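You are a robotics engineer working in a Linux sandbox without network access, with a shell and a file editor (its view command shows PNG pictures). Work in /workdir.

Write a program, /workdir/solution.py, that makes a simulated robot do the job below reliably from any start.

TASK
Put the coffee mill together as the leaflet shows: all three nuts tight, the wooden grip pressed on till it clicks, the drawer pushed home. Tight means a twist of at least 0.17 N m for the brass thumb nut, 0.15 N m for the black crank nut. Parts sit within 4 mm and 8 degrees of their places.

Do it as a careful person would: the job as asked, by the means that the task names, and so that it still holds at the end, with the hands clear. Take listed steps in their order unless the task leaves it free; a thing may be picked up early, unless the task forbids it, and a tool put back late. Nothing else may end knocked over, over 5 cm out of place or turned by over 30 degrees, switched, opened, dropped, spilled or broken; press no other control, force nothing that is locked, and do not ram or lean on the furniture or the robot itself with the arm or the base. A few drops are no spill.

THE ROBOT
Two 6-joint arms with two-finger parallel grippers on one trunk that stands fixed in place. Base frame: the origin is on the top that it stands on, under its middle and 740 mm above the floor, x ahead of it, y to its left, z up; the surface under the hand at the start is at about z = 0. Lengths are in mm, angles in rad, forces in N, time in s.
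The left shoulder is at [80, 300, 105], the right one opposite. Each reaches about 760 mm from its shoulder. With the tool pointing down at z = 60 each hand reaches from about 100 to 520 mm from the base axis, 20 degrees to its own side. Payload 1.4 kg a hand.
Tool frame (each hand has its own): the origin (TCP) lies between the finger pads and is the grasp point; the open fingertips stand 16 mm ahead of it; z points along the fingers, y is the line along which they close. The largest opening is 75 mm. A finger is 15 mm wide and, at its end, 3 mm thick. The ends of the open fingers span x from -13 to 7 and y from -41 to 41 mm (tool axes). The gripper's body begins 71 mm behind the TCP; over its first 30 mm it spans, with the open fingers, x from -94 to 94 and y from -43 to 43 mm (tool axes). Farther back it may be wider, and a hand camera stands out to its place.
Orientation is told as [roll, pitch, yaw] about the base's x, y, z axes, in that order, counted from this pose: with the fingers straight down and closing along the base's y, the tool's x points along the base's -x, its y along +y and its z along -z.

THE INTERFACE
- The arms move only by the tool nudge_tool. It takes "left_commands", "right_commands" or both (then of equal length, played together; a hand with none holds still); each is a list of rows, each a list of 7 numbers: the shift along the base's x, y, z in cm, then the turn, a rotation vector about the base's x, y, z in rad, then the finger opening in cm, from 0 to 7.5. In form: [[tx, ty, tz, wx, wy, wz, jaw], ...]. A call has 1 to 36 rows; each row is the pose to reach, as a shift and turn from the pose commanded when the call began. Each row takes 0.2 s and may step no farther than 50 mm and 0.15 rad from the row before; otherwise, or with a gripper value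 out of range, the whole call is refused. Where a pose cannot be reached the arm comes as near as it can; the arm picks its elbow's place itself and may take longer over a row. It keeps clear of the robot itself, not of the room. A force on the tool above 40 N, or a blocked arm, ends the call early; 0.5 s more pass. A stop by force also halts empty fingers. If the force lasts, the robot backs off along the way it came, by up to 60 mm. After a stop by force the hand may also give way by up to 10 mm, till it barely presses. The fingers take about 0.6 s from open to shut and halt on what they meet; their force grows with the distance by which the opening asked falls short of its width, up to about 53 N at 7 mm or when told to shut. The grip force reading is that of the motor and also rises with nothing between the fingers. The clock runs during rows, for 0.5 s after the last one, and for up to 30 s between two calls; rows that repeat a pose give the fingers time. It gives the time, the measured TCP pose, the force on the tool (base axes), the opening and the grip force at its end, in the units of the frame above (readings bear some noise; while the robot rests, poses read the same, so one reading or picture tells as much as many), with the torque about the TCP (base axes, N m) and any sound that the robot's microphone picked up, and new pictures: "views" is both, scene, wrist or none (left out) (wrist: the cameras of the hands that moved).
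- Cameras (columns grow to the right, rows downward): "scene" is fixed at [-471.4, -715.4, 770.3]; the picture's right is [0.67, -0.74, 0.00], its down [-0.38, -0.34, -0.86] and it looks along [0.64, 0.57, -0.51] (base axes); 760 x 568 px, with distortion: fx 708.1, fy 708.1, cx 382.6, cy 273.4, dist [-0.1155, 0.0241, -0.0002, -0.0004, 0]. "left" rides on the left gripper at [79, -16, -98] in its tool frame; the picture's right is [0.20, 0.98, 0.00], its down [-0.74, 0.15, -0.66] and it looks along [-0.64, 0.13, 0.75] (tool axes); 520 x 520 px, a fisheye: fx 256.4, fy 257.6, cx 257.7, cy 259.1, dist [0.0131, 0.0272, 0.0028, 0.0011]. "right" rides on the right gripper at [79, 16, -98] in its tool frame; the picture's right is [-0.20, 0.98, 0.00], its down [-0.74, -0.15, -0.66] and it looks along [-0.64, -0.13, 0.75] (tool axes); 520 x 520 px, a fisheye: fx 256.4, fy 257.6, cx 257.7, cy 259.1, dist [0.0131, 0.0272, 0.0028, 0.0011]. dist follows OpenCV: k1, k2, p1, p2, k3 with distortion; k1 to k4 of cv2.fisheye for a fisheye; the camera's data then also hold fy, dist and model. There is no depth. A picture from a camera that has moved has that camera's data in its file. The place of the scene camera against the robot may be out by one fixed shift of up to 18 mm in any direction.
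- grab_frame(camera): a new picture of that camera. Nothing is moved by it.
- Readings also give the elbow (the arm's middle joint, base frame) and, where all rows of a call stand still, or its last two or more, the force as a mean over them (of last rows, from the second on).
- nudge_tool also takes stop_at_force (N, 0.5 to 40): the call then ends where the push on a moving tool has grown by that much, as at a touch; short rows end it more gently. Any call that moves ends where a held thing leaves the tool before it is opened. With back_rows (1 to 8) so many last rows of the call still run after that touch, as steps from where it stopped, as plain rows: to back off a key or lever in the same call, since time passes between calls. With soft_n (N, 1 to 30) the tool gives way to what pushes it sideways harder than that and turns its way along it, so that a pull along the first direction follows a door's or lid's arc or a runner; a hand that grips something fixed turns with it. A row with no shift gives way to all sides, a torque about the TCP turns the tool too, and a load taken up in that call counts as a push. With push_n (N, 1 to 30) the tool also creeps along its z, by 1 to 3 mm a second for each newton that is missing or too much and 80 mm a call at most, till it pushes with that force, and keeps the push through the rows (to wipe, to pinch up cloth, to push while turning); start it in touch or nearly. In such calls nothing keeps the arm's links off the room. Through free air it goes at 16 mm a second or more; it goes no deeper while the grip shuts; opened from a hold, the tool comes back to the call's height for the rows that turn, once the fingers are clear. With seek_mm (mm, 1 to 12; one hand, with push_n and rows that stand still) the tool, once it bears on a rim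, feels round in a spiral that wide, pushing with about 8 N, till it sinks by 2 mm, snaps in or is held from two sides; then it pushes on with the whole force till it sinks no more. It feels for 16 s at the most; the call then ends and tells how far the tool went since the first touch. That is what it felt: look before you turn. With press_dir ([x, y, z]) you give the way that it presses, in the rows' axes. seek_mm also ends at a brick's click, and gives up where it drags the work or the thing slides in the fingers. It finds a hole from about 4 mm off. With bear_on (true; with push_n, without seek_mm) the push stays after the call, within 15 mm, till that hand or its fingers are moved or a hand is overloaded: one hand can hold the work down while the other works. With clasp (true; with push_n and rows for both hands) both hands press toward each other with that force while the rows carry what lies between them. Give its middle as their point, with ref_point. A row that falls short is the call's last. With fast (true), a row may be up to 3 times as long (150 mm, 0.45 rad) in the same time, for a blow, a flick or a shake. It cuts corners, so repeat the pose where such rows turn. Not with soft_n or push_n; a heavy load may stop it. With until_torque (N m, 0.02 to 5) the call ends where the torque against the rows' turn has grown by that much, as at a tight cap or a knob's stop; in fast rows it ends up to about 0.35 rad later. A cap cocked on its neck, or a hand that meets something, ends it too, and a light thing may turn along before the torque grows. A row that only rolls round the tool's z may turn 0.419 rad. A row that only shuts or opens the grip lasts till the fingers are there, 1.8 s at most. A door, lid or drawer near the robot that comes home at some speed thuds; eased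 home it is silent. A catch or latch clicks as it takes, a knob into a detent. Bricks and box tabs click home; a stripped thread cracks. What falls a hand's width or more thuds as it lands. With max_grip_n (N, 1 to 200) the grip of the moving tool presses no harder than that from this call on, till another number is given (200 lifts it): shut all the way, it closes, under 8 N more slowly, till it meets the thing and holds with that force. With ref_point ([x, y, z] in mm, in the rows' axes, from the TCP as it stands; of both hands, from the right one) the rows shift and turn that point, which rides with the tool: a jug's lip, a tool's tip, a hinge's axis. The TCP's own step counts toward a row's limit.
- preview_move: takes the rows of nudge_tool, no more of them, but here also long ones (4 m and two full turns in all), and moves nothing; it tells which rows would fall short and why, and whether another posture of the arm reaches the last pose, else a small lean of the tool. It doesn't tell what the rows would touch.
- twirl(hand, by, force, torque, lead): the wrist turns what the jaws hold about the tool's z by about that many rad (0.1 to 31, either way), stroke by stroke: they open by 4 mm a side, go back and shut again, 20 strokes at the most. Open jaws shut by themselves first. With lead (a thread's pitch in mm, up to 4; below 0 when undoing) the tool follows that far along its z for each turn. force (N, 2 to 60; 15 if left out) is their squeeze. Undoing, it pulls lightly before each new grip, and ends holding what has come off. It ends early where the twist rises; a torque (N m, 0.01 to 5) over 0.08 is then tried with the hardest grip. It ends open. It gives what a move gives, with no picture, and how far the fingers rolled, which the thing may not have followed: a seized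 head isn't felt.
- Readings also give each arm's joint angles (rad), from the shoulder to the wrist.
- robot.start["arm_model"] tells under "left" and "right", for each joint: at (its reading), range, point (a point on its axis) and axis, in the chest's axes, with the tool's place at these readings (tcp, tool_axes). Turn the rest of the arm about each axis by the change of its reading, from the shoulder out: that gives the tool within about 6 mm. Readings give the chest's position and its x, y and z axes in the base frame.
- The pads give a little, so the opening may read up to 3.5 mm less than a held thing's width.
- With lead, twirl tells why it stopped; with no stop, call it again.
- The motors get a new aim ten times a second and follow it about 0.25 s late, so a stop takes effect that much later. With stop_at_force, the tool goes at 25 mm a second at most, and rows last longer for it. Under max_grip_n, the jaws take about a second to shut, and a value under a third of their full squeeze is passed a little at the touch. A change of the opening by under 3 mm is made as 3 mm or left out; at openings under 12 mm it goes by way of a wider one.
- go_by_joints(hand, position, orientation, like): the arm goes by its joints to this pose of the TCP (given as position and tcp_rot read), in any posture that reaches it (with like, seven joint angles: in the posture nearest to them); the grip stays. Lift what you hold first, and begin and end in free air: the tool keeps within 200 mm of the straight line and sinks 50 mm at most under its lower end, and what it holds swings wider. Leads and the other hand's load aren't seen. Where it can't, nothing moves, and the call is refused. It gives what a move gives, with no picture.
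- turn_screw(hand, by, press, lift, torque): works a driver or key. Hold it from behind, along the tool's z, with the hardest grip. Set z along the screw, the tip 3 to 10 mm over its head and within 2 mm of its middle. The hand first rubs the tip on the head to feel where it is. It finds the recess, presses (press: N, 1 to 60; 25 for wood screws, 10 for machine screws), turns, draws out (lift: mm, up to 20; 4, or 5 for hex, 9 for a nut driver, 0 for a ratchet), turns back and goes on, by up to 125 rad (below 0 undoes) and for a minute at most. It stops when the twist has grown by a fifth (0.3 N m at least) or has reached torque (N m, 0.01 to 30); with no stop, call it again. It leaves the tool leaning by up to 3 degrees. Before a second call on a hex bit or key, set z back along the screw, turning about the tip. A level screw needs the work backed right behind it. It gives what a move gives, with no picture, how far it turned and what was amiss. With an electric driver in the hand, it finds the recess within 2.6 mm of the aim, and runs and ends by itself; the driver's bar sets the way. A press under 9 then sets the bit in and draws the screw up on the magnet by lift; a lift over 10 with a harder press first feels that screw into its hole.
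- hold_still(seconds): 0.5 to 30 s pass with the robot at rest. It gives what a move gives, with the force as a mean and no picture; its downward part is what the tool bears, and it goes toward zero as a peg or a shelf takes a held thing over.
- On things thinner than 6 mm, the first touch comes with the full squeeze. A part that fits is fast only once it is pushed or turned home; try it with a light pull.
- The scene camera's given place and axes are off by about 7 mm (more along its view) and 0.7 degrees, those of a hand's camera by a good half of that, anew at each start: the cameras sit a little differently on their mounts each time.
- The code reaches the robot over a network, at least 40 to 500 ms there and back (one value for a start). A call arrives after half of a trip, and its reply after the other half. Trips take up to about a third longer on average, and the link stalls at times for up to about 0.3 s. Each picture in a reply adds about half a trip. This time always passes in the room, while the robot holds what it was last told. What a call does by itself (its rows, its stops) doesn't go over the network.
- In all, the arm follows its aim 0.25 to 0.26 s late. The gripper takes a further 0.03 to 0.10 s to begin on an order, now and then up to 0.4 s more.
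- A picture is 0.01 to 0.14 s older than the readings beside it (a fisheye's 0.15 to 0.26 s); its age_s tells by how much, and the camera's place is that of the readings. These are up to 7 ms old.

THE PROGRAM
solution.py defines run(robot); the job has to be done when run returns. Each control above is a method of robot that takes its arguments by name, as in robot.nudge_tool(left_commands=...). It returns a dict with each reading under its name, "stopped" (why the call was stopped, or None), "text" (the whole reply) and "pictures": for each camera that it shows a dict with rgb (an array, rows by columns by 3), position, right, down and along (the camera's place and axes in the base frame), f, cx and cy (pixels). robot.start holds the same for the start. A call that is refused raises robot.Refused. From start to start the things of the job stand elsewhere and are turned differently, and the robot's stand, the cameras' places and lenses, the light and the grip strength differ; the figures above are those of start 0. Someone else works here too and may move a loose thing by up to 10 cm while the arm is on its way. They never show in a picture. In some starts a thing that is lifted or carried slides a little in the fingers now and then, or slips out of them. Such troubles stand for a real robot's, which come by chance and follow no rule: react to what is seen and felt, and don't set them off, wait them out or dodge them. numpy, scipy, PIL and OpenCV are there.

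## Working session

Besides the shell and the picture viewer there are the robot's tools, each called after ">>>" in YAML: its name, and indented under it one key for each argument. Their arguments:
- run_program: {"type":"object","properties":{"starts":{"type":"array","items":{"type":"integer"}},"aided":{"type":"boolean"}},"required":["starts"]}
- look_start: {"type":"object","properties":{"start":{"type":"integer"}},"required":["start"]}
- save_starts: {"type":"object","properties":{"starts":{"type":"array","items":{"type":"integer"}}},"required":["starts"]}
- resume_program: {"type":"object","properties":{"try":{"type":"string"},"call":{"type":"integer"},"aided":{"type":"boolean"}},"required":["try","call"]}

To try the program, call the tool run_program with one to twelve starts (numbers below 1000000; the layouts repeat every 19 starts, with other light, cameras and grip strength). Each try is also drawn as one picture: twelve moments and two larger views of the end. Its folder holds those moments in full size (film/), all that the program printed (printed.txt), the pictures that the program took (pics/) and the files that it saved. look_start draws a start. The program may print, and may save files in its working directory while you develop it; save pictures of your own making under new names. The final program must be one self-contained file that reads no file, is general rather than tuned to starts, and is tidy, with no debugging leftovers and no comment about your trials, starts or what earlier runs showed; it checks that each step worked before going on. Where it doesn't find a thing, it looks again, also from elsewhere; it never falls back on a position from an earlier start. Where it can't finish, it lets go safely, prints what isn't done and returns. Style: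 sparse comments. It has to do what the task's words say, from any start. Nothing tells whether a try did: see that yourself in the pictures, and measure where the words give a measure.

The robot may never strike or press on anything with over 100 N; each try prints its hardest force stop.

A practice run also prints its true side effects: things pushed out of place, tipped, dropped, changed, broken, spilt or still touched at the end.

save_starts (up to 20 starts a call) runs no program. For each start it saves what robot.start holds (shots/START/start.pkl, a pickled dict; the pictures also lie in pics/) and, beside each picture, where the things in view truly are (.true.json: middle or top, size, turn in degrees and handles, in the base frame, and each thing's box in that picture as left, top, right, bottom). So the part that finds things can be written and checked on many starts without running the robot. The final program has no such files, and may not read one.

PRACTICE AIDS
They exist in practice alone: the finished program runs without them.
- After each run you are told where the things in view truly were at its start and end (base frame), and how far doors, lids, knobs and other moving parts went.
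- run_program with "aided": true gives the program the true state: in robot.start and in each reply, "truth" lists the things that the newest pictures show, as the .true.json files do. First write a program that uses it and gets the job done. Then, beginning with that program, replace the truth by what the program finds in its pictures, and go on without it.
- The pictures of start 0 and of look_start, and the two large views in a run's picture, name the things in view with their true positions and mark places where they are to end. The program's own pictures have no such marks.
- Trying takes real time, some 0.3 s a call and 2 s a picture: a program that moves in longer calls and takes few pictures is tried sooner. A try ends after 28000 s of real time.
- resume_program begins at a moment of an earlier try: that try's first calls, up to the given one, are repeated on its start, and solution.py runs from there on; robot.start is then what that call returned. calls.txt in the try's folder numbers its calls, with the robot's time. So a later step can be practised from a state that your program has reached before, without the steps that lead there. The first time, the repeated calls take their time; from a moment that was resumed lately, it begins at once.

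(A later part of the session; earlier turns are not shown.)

View /workdir/runs/054_start178/film.png

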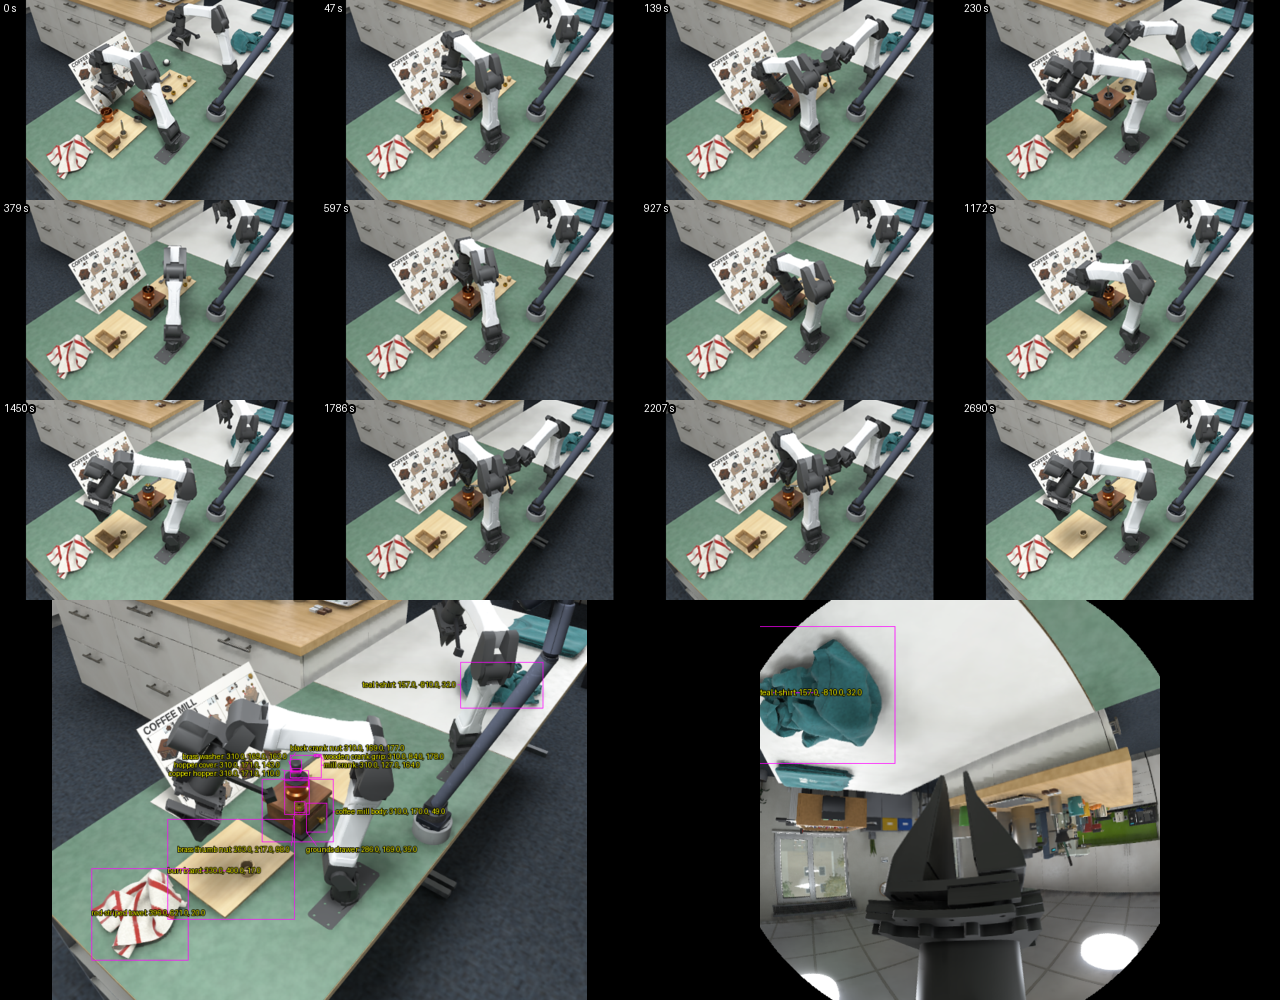

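```bash
cd /workdir/dev; ./lg 054_start178 170 | tail -22; cat build.py; python build.py final; wc ../solution.py; grep -n "#" ../solution.py | head -30; grep -n "truth\|note(\|checkpoint\|pickle\|open(" ../solution.py
```

```text
[793] back [-3.73 -5.21 0.74]
[794] at [ 0.3 -0.69 97.36] 0.45 [-1.50 -1 -0.90] [([189 169 35] [11 60] -89 1)]
[794] back [-0.03 -2.87 0.03]
[795] at [ 0.58 -1.76 83.28] 0.36 [-2.70 0.60 4] [([203 169 34] [10 58] -89 1)]
[796] at [ 0.9 -1.69 67.16] 0.42 [-4 1.40 1.20] [([219 170 35] [11 59] -89 1)]
[797] at [ 0.88 -1.54 43.86] 0.30 [-4.60 -1.50 4.70] [([242 170 35] [11 59] -89 1)]
[800] ---- checkpoint drawerin
[801] guesses drawer [6.78 6.74 3.85][154.4 142.8 140. ]
[801] drawer 6.78 [ 0.21 -2.41 43.34] [([241 170 35] [7 63] -89 5) ([310 170 49] [0 97] -90 0)]
[801] push right 55.07 -0.79 [-43.33 -0.72 0. ]
[804] restart 0.38 [0.39 0.39 0.39 0.38 0.33 0.39 0.39]
[804] at mill 0.38
[806] pushed 3.50 [ 4.37 -3.92 0.31][-0.4 -1.7 -0.9] [-3.10 -3.10 -0.80] None
[811] guesses drawer [5.29 5.15 2.26][ -2.2 -12.7 -13.3]
[811] drawer 5.29 [0.99 0.19 2.08] [([286 169 35] [12 58] -90 0) ([310 170 49] [0 97] -90 0)]
[811] guesses knob [ 2.01 1.97 -0.25 -0.27]
[811] knob 2.01 [ 1.1 -0.13 -0.25]
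[811] ===== 14 pointing the crank
[811] ---- checkpoint step14
[812] guesses crank [3.62 3.56 2.87][43.2 34.1 31.5]
[812] turn crank -0.87
[814] ---- checkpoint end
"""build.py final | dev [state.pkl] [extra.py]"""
import sys,re,os,base64,zlib
D=os.path.dirname(os.path.abspath(__file__)); a=sys.argv[1:]
parts=[open(f'{D}/{m}.py').read().strip('\n') for m in open(D+'/modules.txt').read().split()]
src='\n\n\n'.join(parts)+'\n'
if a[0]=='final': src=re.sub(r'(?m)^ *#D .*\n','',src)
else:
    st=[x for x in a if x.endswith('.pkl')]; ex=[x for x in a if x.endswith('.py')]
    src=src.replace('#D ','')+'\nSTATE=%r\n'%(base64.b64encode(zlib.compress(open(st[0],'rb').read())) if st else None)+open(D+'/dev.py').read()+''.join('\n'+open(x).read() for x in ex)
    if st: print('resume',st[0].split('/')[-2],int(st[0].split('state_')[1][:4]))
open(D+'/../solution.py','w').write(src); compile(src,'solution.py','exec'); print(len(src.splitlines()),'lines')
2825 lines
  2825  17920 139199 ../solution.py
339:        # An overexposed pixel is given the hue of pale wood or white that its blue suggests.
549:# Each part's seat on the mill: its height; and above that, where the part is clear of the mill,
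550:# where it has to be lined up, and where it is let go.
1068:# Colour against the table's as (light, red, blue): the mean, then the lower triangle of its spread.
1081:# Materials, the tilts at which it can rest, and its symmetry about z (degrees).
1391:# Where a part is taken: the point between the pads, its width there, and the headings of the hand (degrees).
1566:# Heading from the shoulder, distance, height, tilt, lean and roll of the right hand; the left one mirrors them.
```

```bash
cd /workdir/dev; grep -v "^ *#D" arm.py
```

```text
class Trouble(Exception):
    """A step did not go as planned."""


def finger_balls():
    z = vec(16, 11, -12, -54, -71)
    far, inner, outer = vec(-7.5, -7.5, -29, -66, -94), vec(0, 0, 1, 3.5, 4), vec(3, 3.5, 7.5, 25, 25)
    balls = [(x, y, h, 8) for x, h in ((-90.5, -57.5), (-77, -59.5)) for y in (10, 19)]
    for h in (14.3, 9.5, 4, -2, -9, -17, -26, -36, -47, -59, -68):
        x0, y0, y1 = (np.interp(-h, -z, a) for a in (far, inner, outer))
        r = (y1 - y0) / 2
        for x in np.linspace(x0 + r, 7 - r * 0.8, int((7 - x0) / (r + 4)) + 1):
            balls.append((x, y0 + r, h, r))
    return np.array(balls)


FINGER_BALLS = finger_balls()
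PALM_BALLS = np.array([(x, y, -84, 16) for x in (-72, -44, -14, -4) for y in (-48, -24, 0, 24, 48)]
                      + [(-44, 0, z, 35) for z in (-110, -140, -170)] + [(-80, 0, -112, 24)])
BASES = [block(22, 98, y - 102, y + 102, 0, 62) for y in (-300, 300)]
OUT_OF_REACH = 'out of reach'
JOINT_PLAY = vec(2, 3, 3, 9, 8, 10) / 1000
JOINT_STIFFNESS = vec(200, 200, 220, 11, 10, 10)
CALIBRATION_SPREAD = np.r_[0.01, 0.01, [0.045] * 4, 14, 4, 7, [0.008] * 3, 0.003, 0.007, 0.01, 0.015, [1.0] * 3, [0.005] * 3]


def carry(T, balls):
    return np.c_[apply(T, balls[:, :3]), balls[:, 3]]


def hand_balls(gap, palm=PALM_BALLS):
    one = FINGER_BALLS + [0, gap / 2, 0, 0]
    return np.vstack([one, one * [1, -1, 1, 1], palm])


def skeleton(side, q):
    """Points on the joints' axes and the axes, from the base out."""
    A, foot = rz(q[0]), shoulder(side)
    hub = foot + 20 * A[:, 0]
    elbow = hub + A @ ry(q[1]) @ vec(0, 0, 264)
    pitch = elbow + A @ ry(q[1] + q[2]) @ vec(-60, 0, 245)
    B = A @ ry(q[1] + q[2] + q[3])
    return np.array([foot, hub, elbow, pitch, pitch + 74 * B[:, 2]]), np.array([UP, A[:, 1], A[:, 1], A[:, 1], B[:, 0]])


def weight_torques(side, q):
    points, axes = skeleton(side, q)
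    masses = vec(1.3, 1.0, 0.45, 1.1)
    middles = np.vstack([(points[1:4] + points[2:5]) / 2, apply(forward(side, q), (-38, 0, -120))])
    moments = np.cumsum((masses[:, None] * middles)[::-1], 0)[::-1] - np.cumsum(masses[::-1])[::-1, None] * points[1:]
    return 9.81e-3 * (moments[:, 0] * axes[1:, 1] - moments[:, 1] * axes[1:, 0])


def give(side, q, force):
    """How far the commands must lead the soft joints for the tool to push with a force."""
    points, axes = skeleton(side, q)
    T = forward(side, q)
    arms = T[:3, 3] - np.vstack([points, points[4]])
    return np.cross(np.vstack([axes, T[:3, 2]]), arms) @ force / 1000 / JOINT_STIFFNESS


def real_pose(side, q, theta, torques=None):
    """Where the tool really is at these readings: joint offsets, base error, sag and tool error."""
    q = q + theta[:6]
    q[1:5] += theta[12:16] * (weight_torques(side, q - theta[:6]) if torques is None else torques)
    return moved(forward(side, q) @ pose(rot(theta[19:22]), theta[16:19]), theta[6:12], shoulder(side))


def apart(A, B):
    return np.linalg.norm(A[:3, 3] - B[:3, 3]), np.linalg.norm(rotvec(A[:3, :3] @ B[:3, :3].T))


def shifted(T, d):
    return pose(T[:3, :3], T[:3, 3] + d)


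def change(A, B):
    return np.r_[B[:3, 3] - A[:3, 3], rotvec(B[:3, :3] @ A[:3, :3].T)]


class Arm:
    """One arm. All moves are made as changes from where the tool is read to be."""

    def __init__(self, robot, side, readings):
        self.robot, self.side, self.readings = robot, side, readings
        self.theta = np.zeros(len(CALIBRATION_SPREAD))
        pictures = readings['pictures']
        self.mount = inv(read_pose(readings, side)) @ camera_pose(pictures[side])
        self.table = vec(-0.2, -0.165, 4.83)
        self.drift, self.lead, self.order, self.jaw = np.eye(4), np.zeros(6), None, 75.0
        self.held, self.grasp, self.anchor, self.width = None, np.eye(4), np.eye(4), 0.0
        self.reply, self.seen, self.fresh, self.sounds, self.lost = readings, None, False, [], {}
        self.neighbours, self.barred, self.caution = Obstacles(BASES), [], 0
        eye = vec(79, 16 if side == 'right' else -16, -98)
        self.palm = np.vstack([PALM_BALLS, [(*(eye + [4, 0, -8]), 24), (45, eye[1] * 0.7, -120, 12), (15, eye[1] * 0.4, -125, 12)]])

    def get(self, name):
        return self.readings[f'{self.side}_{name}']

    @property
    def q(self):
        q = inverse(self.side, read_pose(self.readings, self.side))
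        return read_joints(self.readings, self.side) if q is None else q

    @property
    def base(self):
        return moved(np.eye(4), self.theta[6:12], shoulder(self.side))

    @property
    def tool(self):
        return self.real(self.q)

    @property
    def part(self):
        return self.tool @ inv(self.grasp)

    @property
    def gap(self):
        return self.get('finger_gap')

    def real(self, q):
        return self.drift @ real_pose(self.side, q, self.theta)

    def solve(self, T):
        """Joint readings at which the tool really is at T, or None."""
        th = self.theta
        q = inverse(self.side, inv(self.drift @ self.base) @ T @ inv(pose(rot(th[19:22]), th[16:19])))
        if q is None:
            return None
        q = q - th[:6]
        q[1:5] -= th[12:16] * weight_torques(self.side, q)
        return q

    def reach(self, T):
        """Like solve, but at the end of a joint's range the tool leans instead."""
        q, low, high = self.solve(T), Q_LOW + 0.015, Q_HIGH - 0.015
        if margin(q) > 0.015:
            return q
        found = least_squares(lambda q: change(self.real(q), T) * np.repeat([1, 12], 3), np.clip(self.q, low, high), bounds=(low, high))
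        if np.linalg.norm(found.fun) > 4:
            raise Trouble(f'the {self.side} arm cannot reach there')
        return found.x

    def link_balls(self, q):
        p, axes = skeleton(self.side, q)
        forearm = p[2] + np.linspace((-60, 0, 45), (-60, 0, 245), 6) @ (rz(q[0]) @ ry(q[1] + q[2])).T
        return np.c_[np.vstack([p[2], forearm, p[4] - np.outer((0, 48, 70), axes[4])]), [52, 40, 38, 36, 36, 38, 42, 42, 41, 39]]

    def body_clearance(self, q, balls, obstacles):
        """How far the links keep from the obstacles, and balls that ride with the hand from the robot itself."""
        p, hand = skeleton(self.side, q)[0], carry(forward(self.side, q), balls)
        spine = np.vstack([np.linspace(p[0] - [0, 0, 90], p[0], 4), np.linspace(p[1], p[2], 8)[:-2]])
        own = np.linalg.norm(hand[:, None, :3] - spine, axis=2) - hand[:, 3:] - np.r_[[44] * 5, [34] * 5]
        links = self.link_balls(q)
        return min(own.min(), self.neighbours.clearance(hand, 25), obstacles.clearance(links), self.neighbours.clearance(links, 25))

    def clearance(self, q, obstacles):
        balls = hand_balls(self.gap if self.held else self.jaw, self.palm)
        if self.held:
            load = carry(inv(self.grasp), load_balls(kind(self.held)))
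            slide = -self.real(q)[2, :3] * SHAPES[kind(self.held)].radius / 5
            balls = np.vstack([balls, load, load[::3] + [*slide, 0]])
        return min(obstacles.clearance(carry(self.real(q), balls)), self.body_clearance(q, balls, obstacles))

    def bulk(self, q, gap):
        """The arm as an obstacle for the other one."""
        p, hand = skeleton(self.side, q)[0], carry(self.real(q), hand_balls(gap, self.palm)) + [0, 0, 0, 6]
        balls = np.vstack([np.c_[np.linspace(p[1], p[2], 6), [44] * 6], self.link_balls(q), hand])
        return [post(r, z - r, z + r, x, y) for x, y, z, r in balls] + [post(55, 0, 150, *p[0, :2])]

    def play(self, changes, look=False, **options):
        """Runs changes of the commanded pose as rows. Returns why it stopped early, or None."""
        before, self.fresh = np.zeros(6), False
        for first in range(0, len(changes), 36):
            rows = [[*map(float, (x[:3] - before[:3]) / 10), *map(float, rotvec(rot(x[3:]) @ rot(-before[3:]))), float(self.jaw / 10)]
                    for x in changes[first:first + 36]]
            views = 'wrist' if look and first + 36 >= len(changes) else 'none'
            reply = self.robot.nudge_tool(**{self.side + '_commands': rows}, views=views, **options)
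            self.readings.update(reply)
            self.reply = reply
            self.sounds.append(reply.get('heard') or '')
            if self.held and self.gap < self.width * 0.6:
                name, self.lost[self.held], self.held = self.held, self.part, None
                raise Trouble(f'the {LABELS[kind(name)]} slipped out of the fingers')
            if any(words in reply['text'] for words in ("robot's body", 'leant on', 'was blocked')):
                self.barred.append(self.q)
            if reply['stopped'] or any('out of reach' in key for key in reply):
                return reply['stopped'] or OUT_OF_REACH
            before = changes[first + len(rows) - 1]
        self.fresh = look
        return None

    def follow(self, path, look=False, push=None, **options):
        """Runs through joint readings, taking up each joint's play where it turns round.

        A path that ends in touch comes with the force to push with."""
        q = self.q
        lead = self.lead if self.order is None else self.order - q
        orders = [q + lead]
        for goal in [step for a, b in zip([q, *path], path) for step in self.between(a, b, 38, 0.12)]:
            lead, q = np.clip(lead + 8 * (goal - q), -JOINT_PLAY, JOINT_PLAY), goal
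            orders.append(q + lead + (0 if push is None else give(self.side, q, push)))
        start = forward(self.side, orders[0])
        changes = [change(start, forward(self.side, q)) for a, b in zip(orders, orders[1:]) for q in self.between(a, b, 47, 0.145)]
        self.order = None
        stop = self.play(changes + changes[-1:] * look, look, **options)
        self.lead = np.zeros(6) if stop else np.clip(orders[-1] - self.q, -JOINT_PLAY, JOINT_PLAY)
        self.order = None if stop or push is None else orders[-1]
        return stop

    def trace(self, poses, **options):
        return self.follow([self.reach(T) for T in poses], **options)

    def slide(self, T, stride=10.0, via=(), **options):
        """Moves in straight lines to T. Returns why it stopped early, or None."""
        poses = []
        for start, end in zip([self.tool, *via], [*via, T]):
            x = change(start, end)
            n = int(max(np.linalg.norm(x[:3]) / stride, np.linalg.norm(x[3:]) * 120 / min(stride, 14))) + 1
            poses += [moved(start, x * k / n) for k in range(1, n + 1)]
        return self.trace(poses, **options)

    def line(self, T, stride=10.0, look=False):
        stop = self.slide(T, stride, look=look, stop_at_force=22)
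        if stop and (stop != OUT_OF_REACH or apart(self.tool, T)[0] > 6):
            raise self.bump(f'the {self.side} hand was stopped: {stop}')

    def bump(self, words):
        """Makes the next plans keep away from this posture, and leave more room round the hand."""
        self.barred.append(self.q)
        self.caution = min(self.caution + 3, 6)
        return Trouble(words)

    def settle(self, T, near=0.8, tries=3):
        for _ in range(tries):
            far, angle = apart(self.tool, T)
            if far > near or angle > 0.03:
                self.line(T)

    def swing(self, centre, angle, sink=0.0, step=0.11, **options):
        """Turns the hand about the upright through a point."""
        start, n = self.tool, int(abs(angle) / step) + 1
        return self.trace([moved(start, vec(0, 0, -sink, 0, 0, angle) * k / n, centre) for k in range(1, n + 1)], **options)

    def stay(self, look=False, **options):
        return self.play([np.zeros(6)] * 2, look, **options)

    def hold(self, name, grasp):
        self.held, self.grasp, self.anchor, self.width = name, grasp, grasp, self.gap

    def bear(self, force, **options):
        """Builds up a push on what the tool touches, or takes it off."""
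        return self.follow([self.q] * 2, push=force, **options)

    def release(self, room):
        if self.order is not None and (np.abs(self.order - self.q) > 1.5 * JOINT_PLAY).any():
            self.bear(None)
        self.held = None
        self.set_jaw(min(self.gap + 2 * room, 75))

    def set_jaw(self, opening, force=None, look=False):
        if opening == 0 and self.order is None:
            self.order = self.q + self.lead
        self.jaw = opening
        self.stay(look, **({'max_grip_n': force} if force else {}))

    def between(self, q0, q1, stride=35.0, swing=0.115):
        n = 1
        while True:
            path = np.linspace(q0, q1, n + 1)
            poses = [forward(self.side, q) for q in path]
            worst = max(max(d / stride, a / swing) for d, a in map(apart, poses, poses[1:]))
            if worst <= 1:
                return list(path[1:])
            n = max(n + 1, int(n * worst))

    def route(self, goal, obstacles, room=14.0):
        """Joint waypoints to the goal that keep clear, or None."""
        start = self.q
        ends = [min(room, self.clearance(q, obstacles) - 1.5) for q in (start, goal)]
        places, least = [self.real(q)[:3, 3] for q in (start, goal)], min(margin(start), margin(goal), 0) - 0.02

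        def free(a, b):
            n = int(np.abs(b - a) @ [22, 22, 18, 14, 12, 8]) + 2
            for u in sorted(np.linspace(0, 1, n), key=lambda u: abs(u - 0.5)):
                q = a + (b - a) * u
                p = forward(self.side, q)[:3, 3]
                need = min(room, *(e + max(np.linalg.norm(p - c) - 25, 0) / 6 for e, c in zip(ends, places)))
                if margin(q) < least or self.clearance(q, obstacles) < need:
                    return False
            return True

        def raised(q, up):
            T = shifted(self.real(q), UP * up)
            for tilt in np.arange(0, 0.9, 0.1):
                high = self.solve(pose(rot(-tilt * rz(q[0])[:, 1]) @ T[:3, :3], T[:3, 3]))
                if margin(high) > 0:
                    return high
            return q

        if free(start, goal):
            return [goal]
        for up0, up1 in ((40, 40), (90, 40), (40, 90), (90, 90), (150, 60), (60, 150), (150, 150), (220, 220)):
            a, b = raised(start, up0), raised(goal, up1)
            if free(start, a) and free(b, goal) and free(a, b):
                return [a, b, goal]
        random = np.random.default_rng(0)
        trees = [[[start]], [[goal]]]
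        for k in range(300):
            mine, other = trees[k % 2], trees[1 - k % 2]
            base = mine[random.integers(len(mine))]
            q = raised(base[-1], random.uniform(0, 90)) + random.normal(size=6) * random.choice([0.03, 0.1, 0.3])
            if margin(q) > 0 and free(base[-1], q):
                mine.append(base + [q])
                near = min(other, key=lambda branch: np.abs(branch[-1] - q).sum())
                if free(q, near[-1]):
                    way = mine[-1] + near[::-1]
                    return (way if k % 2 == 0 else way[::-1])[1:]
        return None

    def travel(self, goal, obstacles, look=False):
        way = self.route(goal, obstacles) if margin(goal) > -0.04 else None
        if way is None:
            raise Trouble(f'there is no free way for the {self.side} arm')
        path = [self.q]
        for q in way:
            path += self.between(path[-1], q)
        stop = self.follow(path[1:-1] + self.between(path[-2], goal, 12, 0.06), look)
        if stop and (stop != OUT_OF_REACH or np.abs(self.q - goal).max() > 0.04):
            self.barred.append(goal)
            raise Trouble(f'the {self.side} arm was stopped on its way: {stop}')

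    def snap(self):
        if not (self.fresh and self.side in self.readings['pictures']):
            self.stay(look=True)
        self.fresh = False
        return self.view()

    def view(self):
        view = View(self.readings['pictures'][self.side], self.tool @ self.mount)
        view.arm, view.q, view.gap = self, self.q, self.gap
        return view

    def prepare(self, view):
        view.C = self.real(view.q) @ self.mount
        view.mask_hand(self.mount, view.gap)
        self.table = view.balance(self.table)
        return view

    def picture(self):
        return self.prepare(self.snap())
```

```bash
cd /workdir/dev; grep -v "^ *#D" handle.py; grep -v "^ *#D" plan.py
```

```text
SIDE_TILT = dict(cap=96)
TOUCH = np.zeros(3)


class Handler(Lookout):
    """Takes things up, stands them up and passes them from one hand to the other by way of the table."""

    def go(self, arm, T, **free):
        arm.travel(arm.solve(T), self.airspace(arm), look=True)
        return self.observe(arm, search=bool(arm.held), **free)

    def go_to_mill(self, arm, T, **free):
        score = self.go(arm, T, boards=False, **free).score
        if score['body'] is not None and score['body'] < 0.15:
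            raise Trouble('the mill is no longer where it was seen')
        return score

    def pick(self, name, plan):
        arm, world, width, sort = self.use(plan.arm), self.world, plan.grasp.width, kind(name)
        was = world.things[name]
        leeway = {name: np.minimum(world.leeway(sort, was) / 2, [3, 3, 2, 0.04, 0.04, 0.1])}
        world.perched.discard(name)
        arm.jaw = min(width + 36, 75)
        view, score = self.go(arm, backed(plan.pick, 40), **leeway)
        if score[name] is not None and score[name] < 0.35:
            guesses = [shifted(was, rz(2.4 * k)[:, 0] * 3.5 * k ** 0.5) for k in range(16)]
            world.things[name] = best_guess([view], sort, guesses, leeway[name])[1]
            view, score = self.observe(arm, **leeway)
        if score[name] is not None and score[name] < 0.27:
            raise Trouble(f'the {LABELS[sort]} is no longer where it was seen')

        def target():
            T = shifted(plan.pick, middle(name, world.things[name]) - middle(name, was))
            if LOOKS[sort][2]:
                T = world.grounded(name, world.things[name]) @ inv(was) @ plan.pick
            return shifted(T, UP * (-1.3 if plan.grasp is OFF_THE_GROUND else 0.7))

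        T, arm.jaw = target(), opened(width)
        arm.line(backed(T, 18))
        if arm.slide(T, 4, look=sort == 'washer', stop_at_force=14) and apart(arm.tool, T)[0] > 5:
            raise arm.bump(f'the fingers met something on their way to the {LABELS[sort]}')
        if sort == 'washer':
            self.observe(arm, **leeway)
            arm.settle(target(), 1.1)
        else:
            arm.settle(T, 2.0, 2)
        arm.set_jaw(0, 60, look=True)
        if not (width - 4.5 if plan.grasp.tilt is not None else 2) < arm.gap < width + 2.5:
            raise Trouble(f'the {LABELS[sort]} was missed')
        if LOOKS[sort][2] == 360 and plan.grasp.tilt is not None:
            held = world.things[name] @ plan.grasp.pose
            square = np.cross(held[:3, 1], arm.tool[:3, 1])
            world.things[name] = moved(world.things[name], np.r_[0, 0, 0, square], apply(arm.tool, PADS))
        self.observe(arm, **leeway)
        part = min(spun(sort, world.things.pop(name), np.eye(4), 2), key=lambda U: apart(U @ plan.grasp.pose, arm.tool)[1])
        grasp = inv(part) @ arm.tool
        arm.hold(name, grasp @ pose(p=(0, apply(inv(grasp), plan.grasp.pose[:3, 3])[1], 0)))
        start = arm.tool
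        if arm.slide(shifted(start, UP * max(45, self.way_out(arm))), 8, stop_at_force=22) not in (None, OUT_OF_REACH):
            arm.slide(start, 4, stop_at_force=25)
            arm.lost[name] = start @ inv(arm.grasp)
            arm.release(7)
            raise arm.bump(f'the {LABELS[sort]} does not come up')
        return arm

    def way_out(self, arm):
        """How far the held part has to rise to be off the spindle or a stud."""
        sort, (x, y, z) = kind(arm.held), apply(inv(self.world.things['body']), arm.part[:3, 3])
        on_axis = sort in ('spindle', 'hopper', 'bush', 'cover', 'crank') and np.hypot(x, y) < 15
        return SEATS[sort].height + SEATS[sort].way + 14 - z if on_axis else 0

    def put_down(self, arm, T, spot):
        name = arm.held
        self.go(arm, shifted(T, 45 * UP))
        T = set_on(kind(name), T, arm.grasp, spot)
        arm.line(shifted(T, 8 * UP), 8)
        arm.slide(shifted(T, -0.7 * UP), 2, push=TOUCH, stop_at_force=13)
        if arm.tool[2, 3] > T[2, 3] + 9:
            raise arm.bump(f'something lies where the {LABELS[kind(name)]} was to be put down')
        self.world.set_down(name, arm.part)
        arm.release(5)
        arm.line(shifted(arm.tool, 45 * UP), 8)

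    def spots(self, name, near):
        """Level, open places on the boards and between them, the best first."""
        world, radius = self.world, min(SHAPES[kind(name)].radius, 40)
        grid = columns((150, world.boards[0][1, 3] - 90), (430, world.boards[1][1, 3] + 90), 15).reshape(-1, 3)
        grid[:, 2] = world.support(grid)
        around = grid[:, None] + (radius + 14) * np.array([rz(a)[:, 0] for a in np.arange(8) * np.pi / 4])
        grid = grid[np.ptp(world.support(around), axis=1) == 0]
        room = Obstacles(self.scene(name)).distances(grid + 12 * UP, slice(3, None)).min(0) - radius
        tall = Obstacles(world.bulk(name)).distances(grid + 70 * UP).min(0)
        cost = np.linalg.norm(grid - near, axis=1) / 200 + (55 / np.maximum(room, 1)) ** 2 + (90 / np.maximum(tall, 1)) ** 2
        found = []
        for k in np.argsort(cost):
            if room[k] > 18 and all(np.linalg.norm(grid[k] - spot) > 55 for spot in found):
                found.append(grid[k])
        return found[:14]

    def stands(self, name, near):
        """Places where a part can stand upright and be taken again."""
        return [T[:3, 3] for T in self.world.holders(name)] or self.spots(name, near)

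    def has_room(self, name, T):
        """Whether a part can lie at T, on level ground and clear of other things."""
        balls = carry(T, load_balls(kind(name)))
        return np.ptp(self.world.support(balls[:, :3])) == 0 and Obstacles(self.scene(name)[3:]).clearance(balls) > 14

    def plan_shift(self, name, start, rest, spot, endings):
        """A carry that leaves the part on the spot, resting at a tilt (degrees), handy for the next hand if it can."""
        sort, obstacles = kind(name), Obstacles(self.scene(name))
        righting = [(arm, grasp) for arm in self.arms for grasp in grasps(sort, (-50, 50), (11,))]

        def ends(grasp):
            level = grasp.tilt - np.sign(grasp.tilt) * rest
            tilts = {np.sign(level) * max(abs(level) - lean, 0) for lean in ((0, 7, 14) if abs(level) > 30 else (0,))}
            return [set_on(sort, pose(hand_frame(yaw, np.radians(tilt))), grasp.pose, spot)
                    for tilt in tilts if -52 < tilt < 56 for yaw in np.arange(18) * np.pi / 9]

        def cost(arm, T, grasp):
            place, part = place_cost(arm, T, grasp.width, obstacles, 45 * UP), T @ inv(grasp.pose)
            if place and (LOOKS[sort][2] or rest > 30):
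                picks = (best_pick(a, sort, part, g, obstacles)[0] for a, g, *_ in (endings if LOOKS[sort][2] else righting))
                place = self.has_room(name, part) and place + min([*filter(None, picks), 8])
            return place + ((np.degrees(tilt_of(part)) - rest) / 12) ** 2 if place else None

        choices = grasps(sort, range(-40, 51, 10) if LOOKS[sort][2] else range(-175, 180, 5), (8, 11))
        return plan_carry(self.arms, sort, start, choices, ends, cost, obstacles)

    def plan_lift_out(self, name, start, spot):
        sort, obstacles = kind(name), Obstacles(self.scene(name))

        def ends(grasp):
            return [set_on(sort, pose(rz(yaw)) @ start @ grasp.pose, grasp.pose, spot) for yaw in np.arange(12) * np.pi / 6]

        def cost(arm, T, grasp):
            return place_cost(arm, T, grasp.width, obstacles, 45 * UP) if self.has_room(name, T @ inv(grasp.pose)) else None

        return plan_carry(self.arms, sort, start, rough_grasps(sort, start), ends, cost, obstacles)

    def shift(self, name, endings):
        """Carries a part one stage nearer to standing where it can be taken for one of the endings."""
        sort, start, obstacles = kind(name), self.world.things[name], Obstacles(self.scene(name))
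        tilt, here = np.degrees(tilt_of(start)), middle(name, start)
        far = vec(330, here[1] / 2, 0)
        spots = self.stands(name, here)
        open_ground = [spot for spot in self.spots(name, far) if np.linalg.norm(spot - here) > 35]

        def handy(spot):
            stands = [flat(*spot[:2], yaw, spot[2]) for yaw in np.radians(np.arange(0, LOOKS[sort][2] or 1, 45))]
            return any(best_pick(arm, sort, T, grasp, obstacles)[0] for arm, grasp, *_ in endings for T in stands)

        def plans():
            if tilt < 125:
                yield from ((self.plan_shift(name, start, 0, spot, endings), spot) for spot in spots if handy(spot))
            if 30 < tilt < 125:
                yield from ((self.plan_shift(name, start, 0, spot, endings), spot) for spot in spots + self.stands(name, far)[:4] if not handy(spot))
            for rest in [SIDE_TILT.get(sort, 90), tilt] if tilt > 125 else [tilt]:
                found = [(self.plan_shift(name, start, rest, spot, endings), spot) for spot in open_ground[:5]]
                yield from sorted((f for f in found if f[0]), key=lambda f: f[0].cost)
            yield from ((self.plan_lift_out(name, start, spot), spot) for spot in open_ground[:4])

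        for plan, spot in plans():
            if plan:
                return self.put_down(self.pick(name, plan), plan.place, spot)
        raise Trouble(f'the {LABELS[sort]} lies where it cannot be taken')

    def fetch(self, name, planner):
        """Takes a part up as planner(start) plans, once it lies so that there is such a plan."""
        for _ in range(7):
            plan = planner(self.locate(name))
            if plan:
                self.pick(name, plan)
                return plan
            endings = filter(None, (planner(None, [arm], [grasp]) for arm in self.arms for grasp in grasps(kind(name))))
            endings = sorted(endings, key=lambda plan: plan.cost)
            if not endings:
                raise Trouble(f'no hand can bring the {LABELS[kind(name)]} to its place')
            self.shift(name, [plan for plan in endings[:8] if plan.cost < endings[0].cost + 4])
        raise Trouble(f'the {LABELS[kind(name)]} could not be stood up')

    def lay_aside(self, arm):
        """Puts down whatever the hand holds."""
        name, tilt = arm.held, np.degrees(tilt_of(pose(arm.grasp[:3, :3] @ DOWN)))
        sort, obstacles = kind(name), Obstacles(self.scene())
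        self.use(arm)
        for spot in (spot + drop * UP for drop in (0, 3, 7) for spot in self.stands(name, arm.tool[:3, 3] * [1, 1, 0])):
            upright = [set_on(sort, pose(rz(yaw)) @ arm.grasp, arm.grasp, spot) for yaw in np.arange(18) * np.pi / 9]
            plain = [set_on(sort, pose(hand_frame(yaw, lean)), arm.grasp, spot) for yaw in np.arange(18) * np.pi / 9 for lean in (0.2, 0.6)]
            for ends in (upright, plain)[:1 + (tilt > 35)]:
                ends = [T for T in ends if self.world.holders(name) or self.has_room(name, T @ inv(arm.grasp))]
                _, T = cheapest(ends, lambda T: place_cost(arm, T, arm.gap, obstacles, 45 * UP))
                if T is not None:
                    return self.put_down(arm, T, spot)
        raise Trouble(f'there is no place to put the {LABELS[sort]} down')
Grasp = namedtuple('Grasp', 'pose width cost tilt')
Plan = namedtuple('Plan', 'arm grasp pick place cost')

# Where a part is taken: the point between the pads, its width there, and the headings of the hand (degrees).
HOLDS = dict(
    ring=[((0, 0, 11), 43.4, [0])], spindle=[((0, 0, 68), 9.8, [0]), ((0, 0, 80), 9.8, [0])],
    hopper=[((0, 0, 47), 60.4, range(0, 180, 15))], nut=[((0, 0, 14), 24.3, [0])], bush=[((0, 0, 14), 23.9, [0])],
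    cover=[((0, 0, 10.5), 35.4, [0])], washer=[((0, 0, 2.9), 21.5, [0])], cap=[((0, 0, 15.3), 28, [0])],
    grip=[((0, 0, 24), 28.8, [0])], crank=[((0, 0, 8), 20, [0, 180]), ((0, 0, 10), 20, [0, 180])],
    drawer=[((0, 16, 26), 55.4, [90, 270]), ((0, 22, 26), 55.4, [90, 270]), ((0, -1.45, 39), 11.3, [0, 180])])
HOLDS_UPSIDE_DOWN = dict(
    HOLDS, nut=[((0, 0, 9.5), 24.3, [0])], bush=[((0, 0, 8.3), 23.9, [0])], cap=[((0, 0, 14.5), 28, [0])],
    ring=[((0, 0, 7), 43.4, [0])], cover=[((0, 0, 2), 60.8, [0])], hopper=[((0, 0, 10), 59.5, [0])])
OFF_THE_GROUND = Grasp(pose(hand_frame(0, 0), (0, 0, 17.3)), 21.5, 9, 0)


@lru_cache(None)
def grasps(name, tilts=range(-50, 51, 10), depths=(4, 8, 11)):
    found, own = [OFF_THE_GROUND] * (name == 'washer'), Obstacles(BULK[name])
    for tilt in tilts:
        for point, width, headings in (HOLDS_UPSIDE_DOWN if abs(tilt) > 110 else HOLDS)[name]:
            for heading in headings:
                R = hand_frame(np.radians(heading), np.radians(tilt))
                for depth in depths:
                    across = depth / 7 if abs(tilt) > 110 else np.clip(-1 + depth * tilt / 150, -1.5, 2)
                    G = pose(R, point - R @ vec(across, 0, depth))
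                    if own.clearance(carry(G, hand_balls(opened(width)))) > -1:
                        found.append(Grasp(G, width, min(abs(tilt) / 40, 1.8) ** 2 + (depth / 11) ** 2, tilt))
    return sorted(found, key=lambda g: g.cost)


def rough_grasps(name, start):
    """Holds across a part's middle from any side: good enough to lift it out of a tight place."""
    shape, centre, found = SHAPES[name], probes(name)[0].mean(0), []
    for yaw in np.arange(12) * np.pi / 6:
        for tilt in (0, 0.45, -0.45):
            R = start[:3, :3].T @ hand_frame(yaw, tilt)
            across = (shape.corners - centre) @ R[:, 1]
            point = centre + R[:, 1] * (across.max() + across.min()) / 2
            found += [Grasp(pose(R, point - depth * R[:, 2]), np.ptp(across), np.ptp(across) / 4, None) for depth in (8, 11)]
    return sorted((g for g in found if g.width < 62), key=lambda g: g.cost)


def opened(width, room=7):
    return min(width + min(2 * room, width), 75)


def strain(arm, T, gaps, obstacles, least=1.0):
    """A cost for having the hand at T, or None where it cannot be."""
    q = arm.solve(T)
    if margin(q) < 0.05 or any(np.abs(q - barred).max() < 0.13 for barred in arm.barred):
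        return None
    balls = np.vstack([hand_balls(gap, arm.palm) for gap in gaps])
    balls[:, 3] += arm.caution * (balls[:, 2] < -30)
    clear = obstacles.clearance(carry(T, balls), least + 11)
    own = arm.body_clearance(q, balls, obstacles) if clear > least else 0
    if own < 8:
        return None
    tight = 0.5 * np.exp((least - clear) / 2.5) + 2 * np.exp((8 - own) / 6) + np.exp((0.05 - margin(q)) / 0.08)
    return tight + 0.08 * q[5] ** 2 + 0.1 * q[4] ** 2


def total(costs):
    """The sum of costs that are worked out one by one; None as soon as one is."""
    result = 0
    for cost in costs:
        if cost is None:
            return None
        result += cost
    return result


def backed(T, by):
    return T @ pose(p=(0, 0, -by))


def turned(T, angle, centre):
    return moved(T, vec(0, 0, 0, 0, 0, angle), centre)


def cheapest(options, cost):
    rated = [(c, k) for k, c in enumerate(map(cost, options)) if c is not None]
    return (min(rated)[0], options[min(rated)[1]]) if rated else (None, None)


def spun(name, T, G, step=10):
    """T @ G for all turns about its z that leave the part as it is."""
    return [T @ pose(rz(turn)) @ G for turn in np.radians(np.arange(0, 360, LOOKS[name][2] or step))]


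def pick_cost(arm, T, width, obstacles):
    if T[2, 2] > -0.55 or abs(T[2, 1]) > 0.25:
        return None
    gap, far = opened(width), np.linalg.norm(T[:2, 3] - shoulder(arm.side)[:2])
    stages = [(T, [gap, width], 1.0), (backed(T, 18), [gap], 2), (backed(T, 40), [gap], 4), (shifted(T, 45 * UP), [width], 3)]
    cost = total(strain(arm, U, gaps, obstacles, least) for U, gaps, least in stages)
    if cost:
        sight = np.linspace(apply(backed(T, 40), arm.mount[:3, 3]), apply(T, (0, 0, -5)), 14)
        return cost + 20 * T[2, 1] ** 2 + (max(far - 380, 0) / 130) ** 2 + 3 * (obstacles.distances(sight).min() < 3)


def best_pick(arm, name, start, grasp, obstacles):
    if start is None:
        return 0, None
    return cheapest(spun(name, start, grasp.pose), lambda T: pick_cost(arm, T, grasp.width, obstacles))


def place_cost(arm, T, width, obstacles, way):
    """`way` leads from the part's seat out into free air."""
    gap = opened(width, 4)
    stages = [(T, [width, gap], 0.6), (shifted(T, way), [width], 3), (shifted(T, way / 2), [width], 1.5),
              (shifted(T, 30 * UP), [gap], 1.5)]
    return total(strain(arm, U, gaps, obstacles, least) for U, gaps, least in stages)


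def span(arm, T, centre, width, obstacles, limit=-3.4):
    """How far toward the limit the hand can turn from T about the upright through a point."""
    angles = np.linspace(0, limit, int(abs(limit) / 0.2) + 2)
    for angle, further in zip(angles, angles[1:]):
        if strain(arm, turned(T, further, centre), [width, opened(width)], obstacles, 2) is None:
            return abs(angle)
    return abs(limit)


def plan_carry(arms, name, start, choices, ends, cost, obstacles):
    """The cheapest way to take a part from its start (None: from anywhere) to one of ends(grasp), or None."""
    best = None
    for grasp in choices:
        for arm in arms:
            if best and grasp.cost > best.cost - 0.6:
                return best
            pick, at = best_pick(arm, name, start, grasp, obstacles)
            if pick is None or best and grasp.cost + pick > best.cost - 0.3:
                continue
            place, to = cheapest(ends(grasp), lambda T: cost(arm, T, grasp))
            if place is not None and (best is None or grasp.cost + pick + place < best.cost):
                best = Plan(arm, grasp, at, to, grasp.cost + pick + place)
    return best


def plan_strokes(arms, name, seat, obstacles):
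    """The hold on a nut from which the hand can turn it farthest clockwise: a plan whose cost is that angle."""
    best = Plan(None, None, None, None, 0)
    for grasp in grasps(name, range(10, 50, 5), (8,)):
        for arm in arms:
            poses = spun(name, seat, grasp.pose)
            free = [total(strain(arm, shifted(T, UP * up), [grasp.width, opened(grasp.width)], obstacles, 2) for up in (0, 7))
                    is not None for T in poses]
            for k, T in enumerate(poses):
                steps = next((n for n in range(19) if not free[k - n]), 19) - 1
                if np.radians(10 * steps) > best.cost * 1.1 and place_cost(arm, T, opened(grasp.width), obstacles, 35 * UP):
                    best = Plan(arm, grasp, None, T, np.radians(10 * steps))
    return best


def set_on(name, T, grasp, spot):
    """The hand's pose T, shifted so that the held part stands on the spot."""
    part = T @ inv(grasp)
    return shifted(T, spot - [*apply(part, SHAPES[name].middle)[:2], apply(part, SHAPES[name].corners)[:, 2].min()])


def look_poses(arm, point, obstacles, far=165.0, tilts=(0, 15, 30, 45), angles=(8, 24)):
    """Joint readings from which the hand's camera sees a point clear of the fingers, easiest first."""
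    found = []
    outward = np.arctan2(*(point - shoulder(arm.side))[1::-1])
    for reach in (far, far + 40, far + 90):
        for tilt in tilts:
            for swing in (0, -30, 30, -60, 60, -95, 95):
                for angle in angles:
                    R = hand_frame(outward + np.radians(swing), np.radians(tilt))
                    T = pose(R, point - R @ (arm.mount[:3, 3] + reach * ry(-np.radians(angle))[:, 2]))
                    cost, eye = strain(arm, T, [75], obstacles, 14), apply(T, arm.mount[:3, 3])
                    if cost is not None:
                        hidden = obstacles.distances(np.linspace(point + unit(eye - point) * 25, eye, 16)).min() < 6
                        found.append((cost + (reach - far) / 60 + (tilt + angle - tilts[1] - angles[0]) ** 2 / 2500 + 3 * hidden, arm.solve(T), eye))
    return sorted(found, key=lambda f: f[0])
```

```bash
cd /workdir; cp solution.py dev/final_v1.py; md5sum solution.py
```

```text
6f16718e98e779eb3516a537609bddc4  solution.py
```

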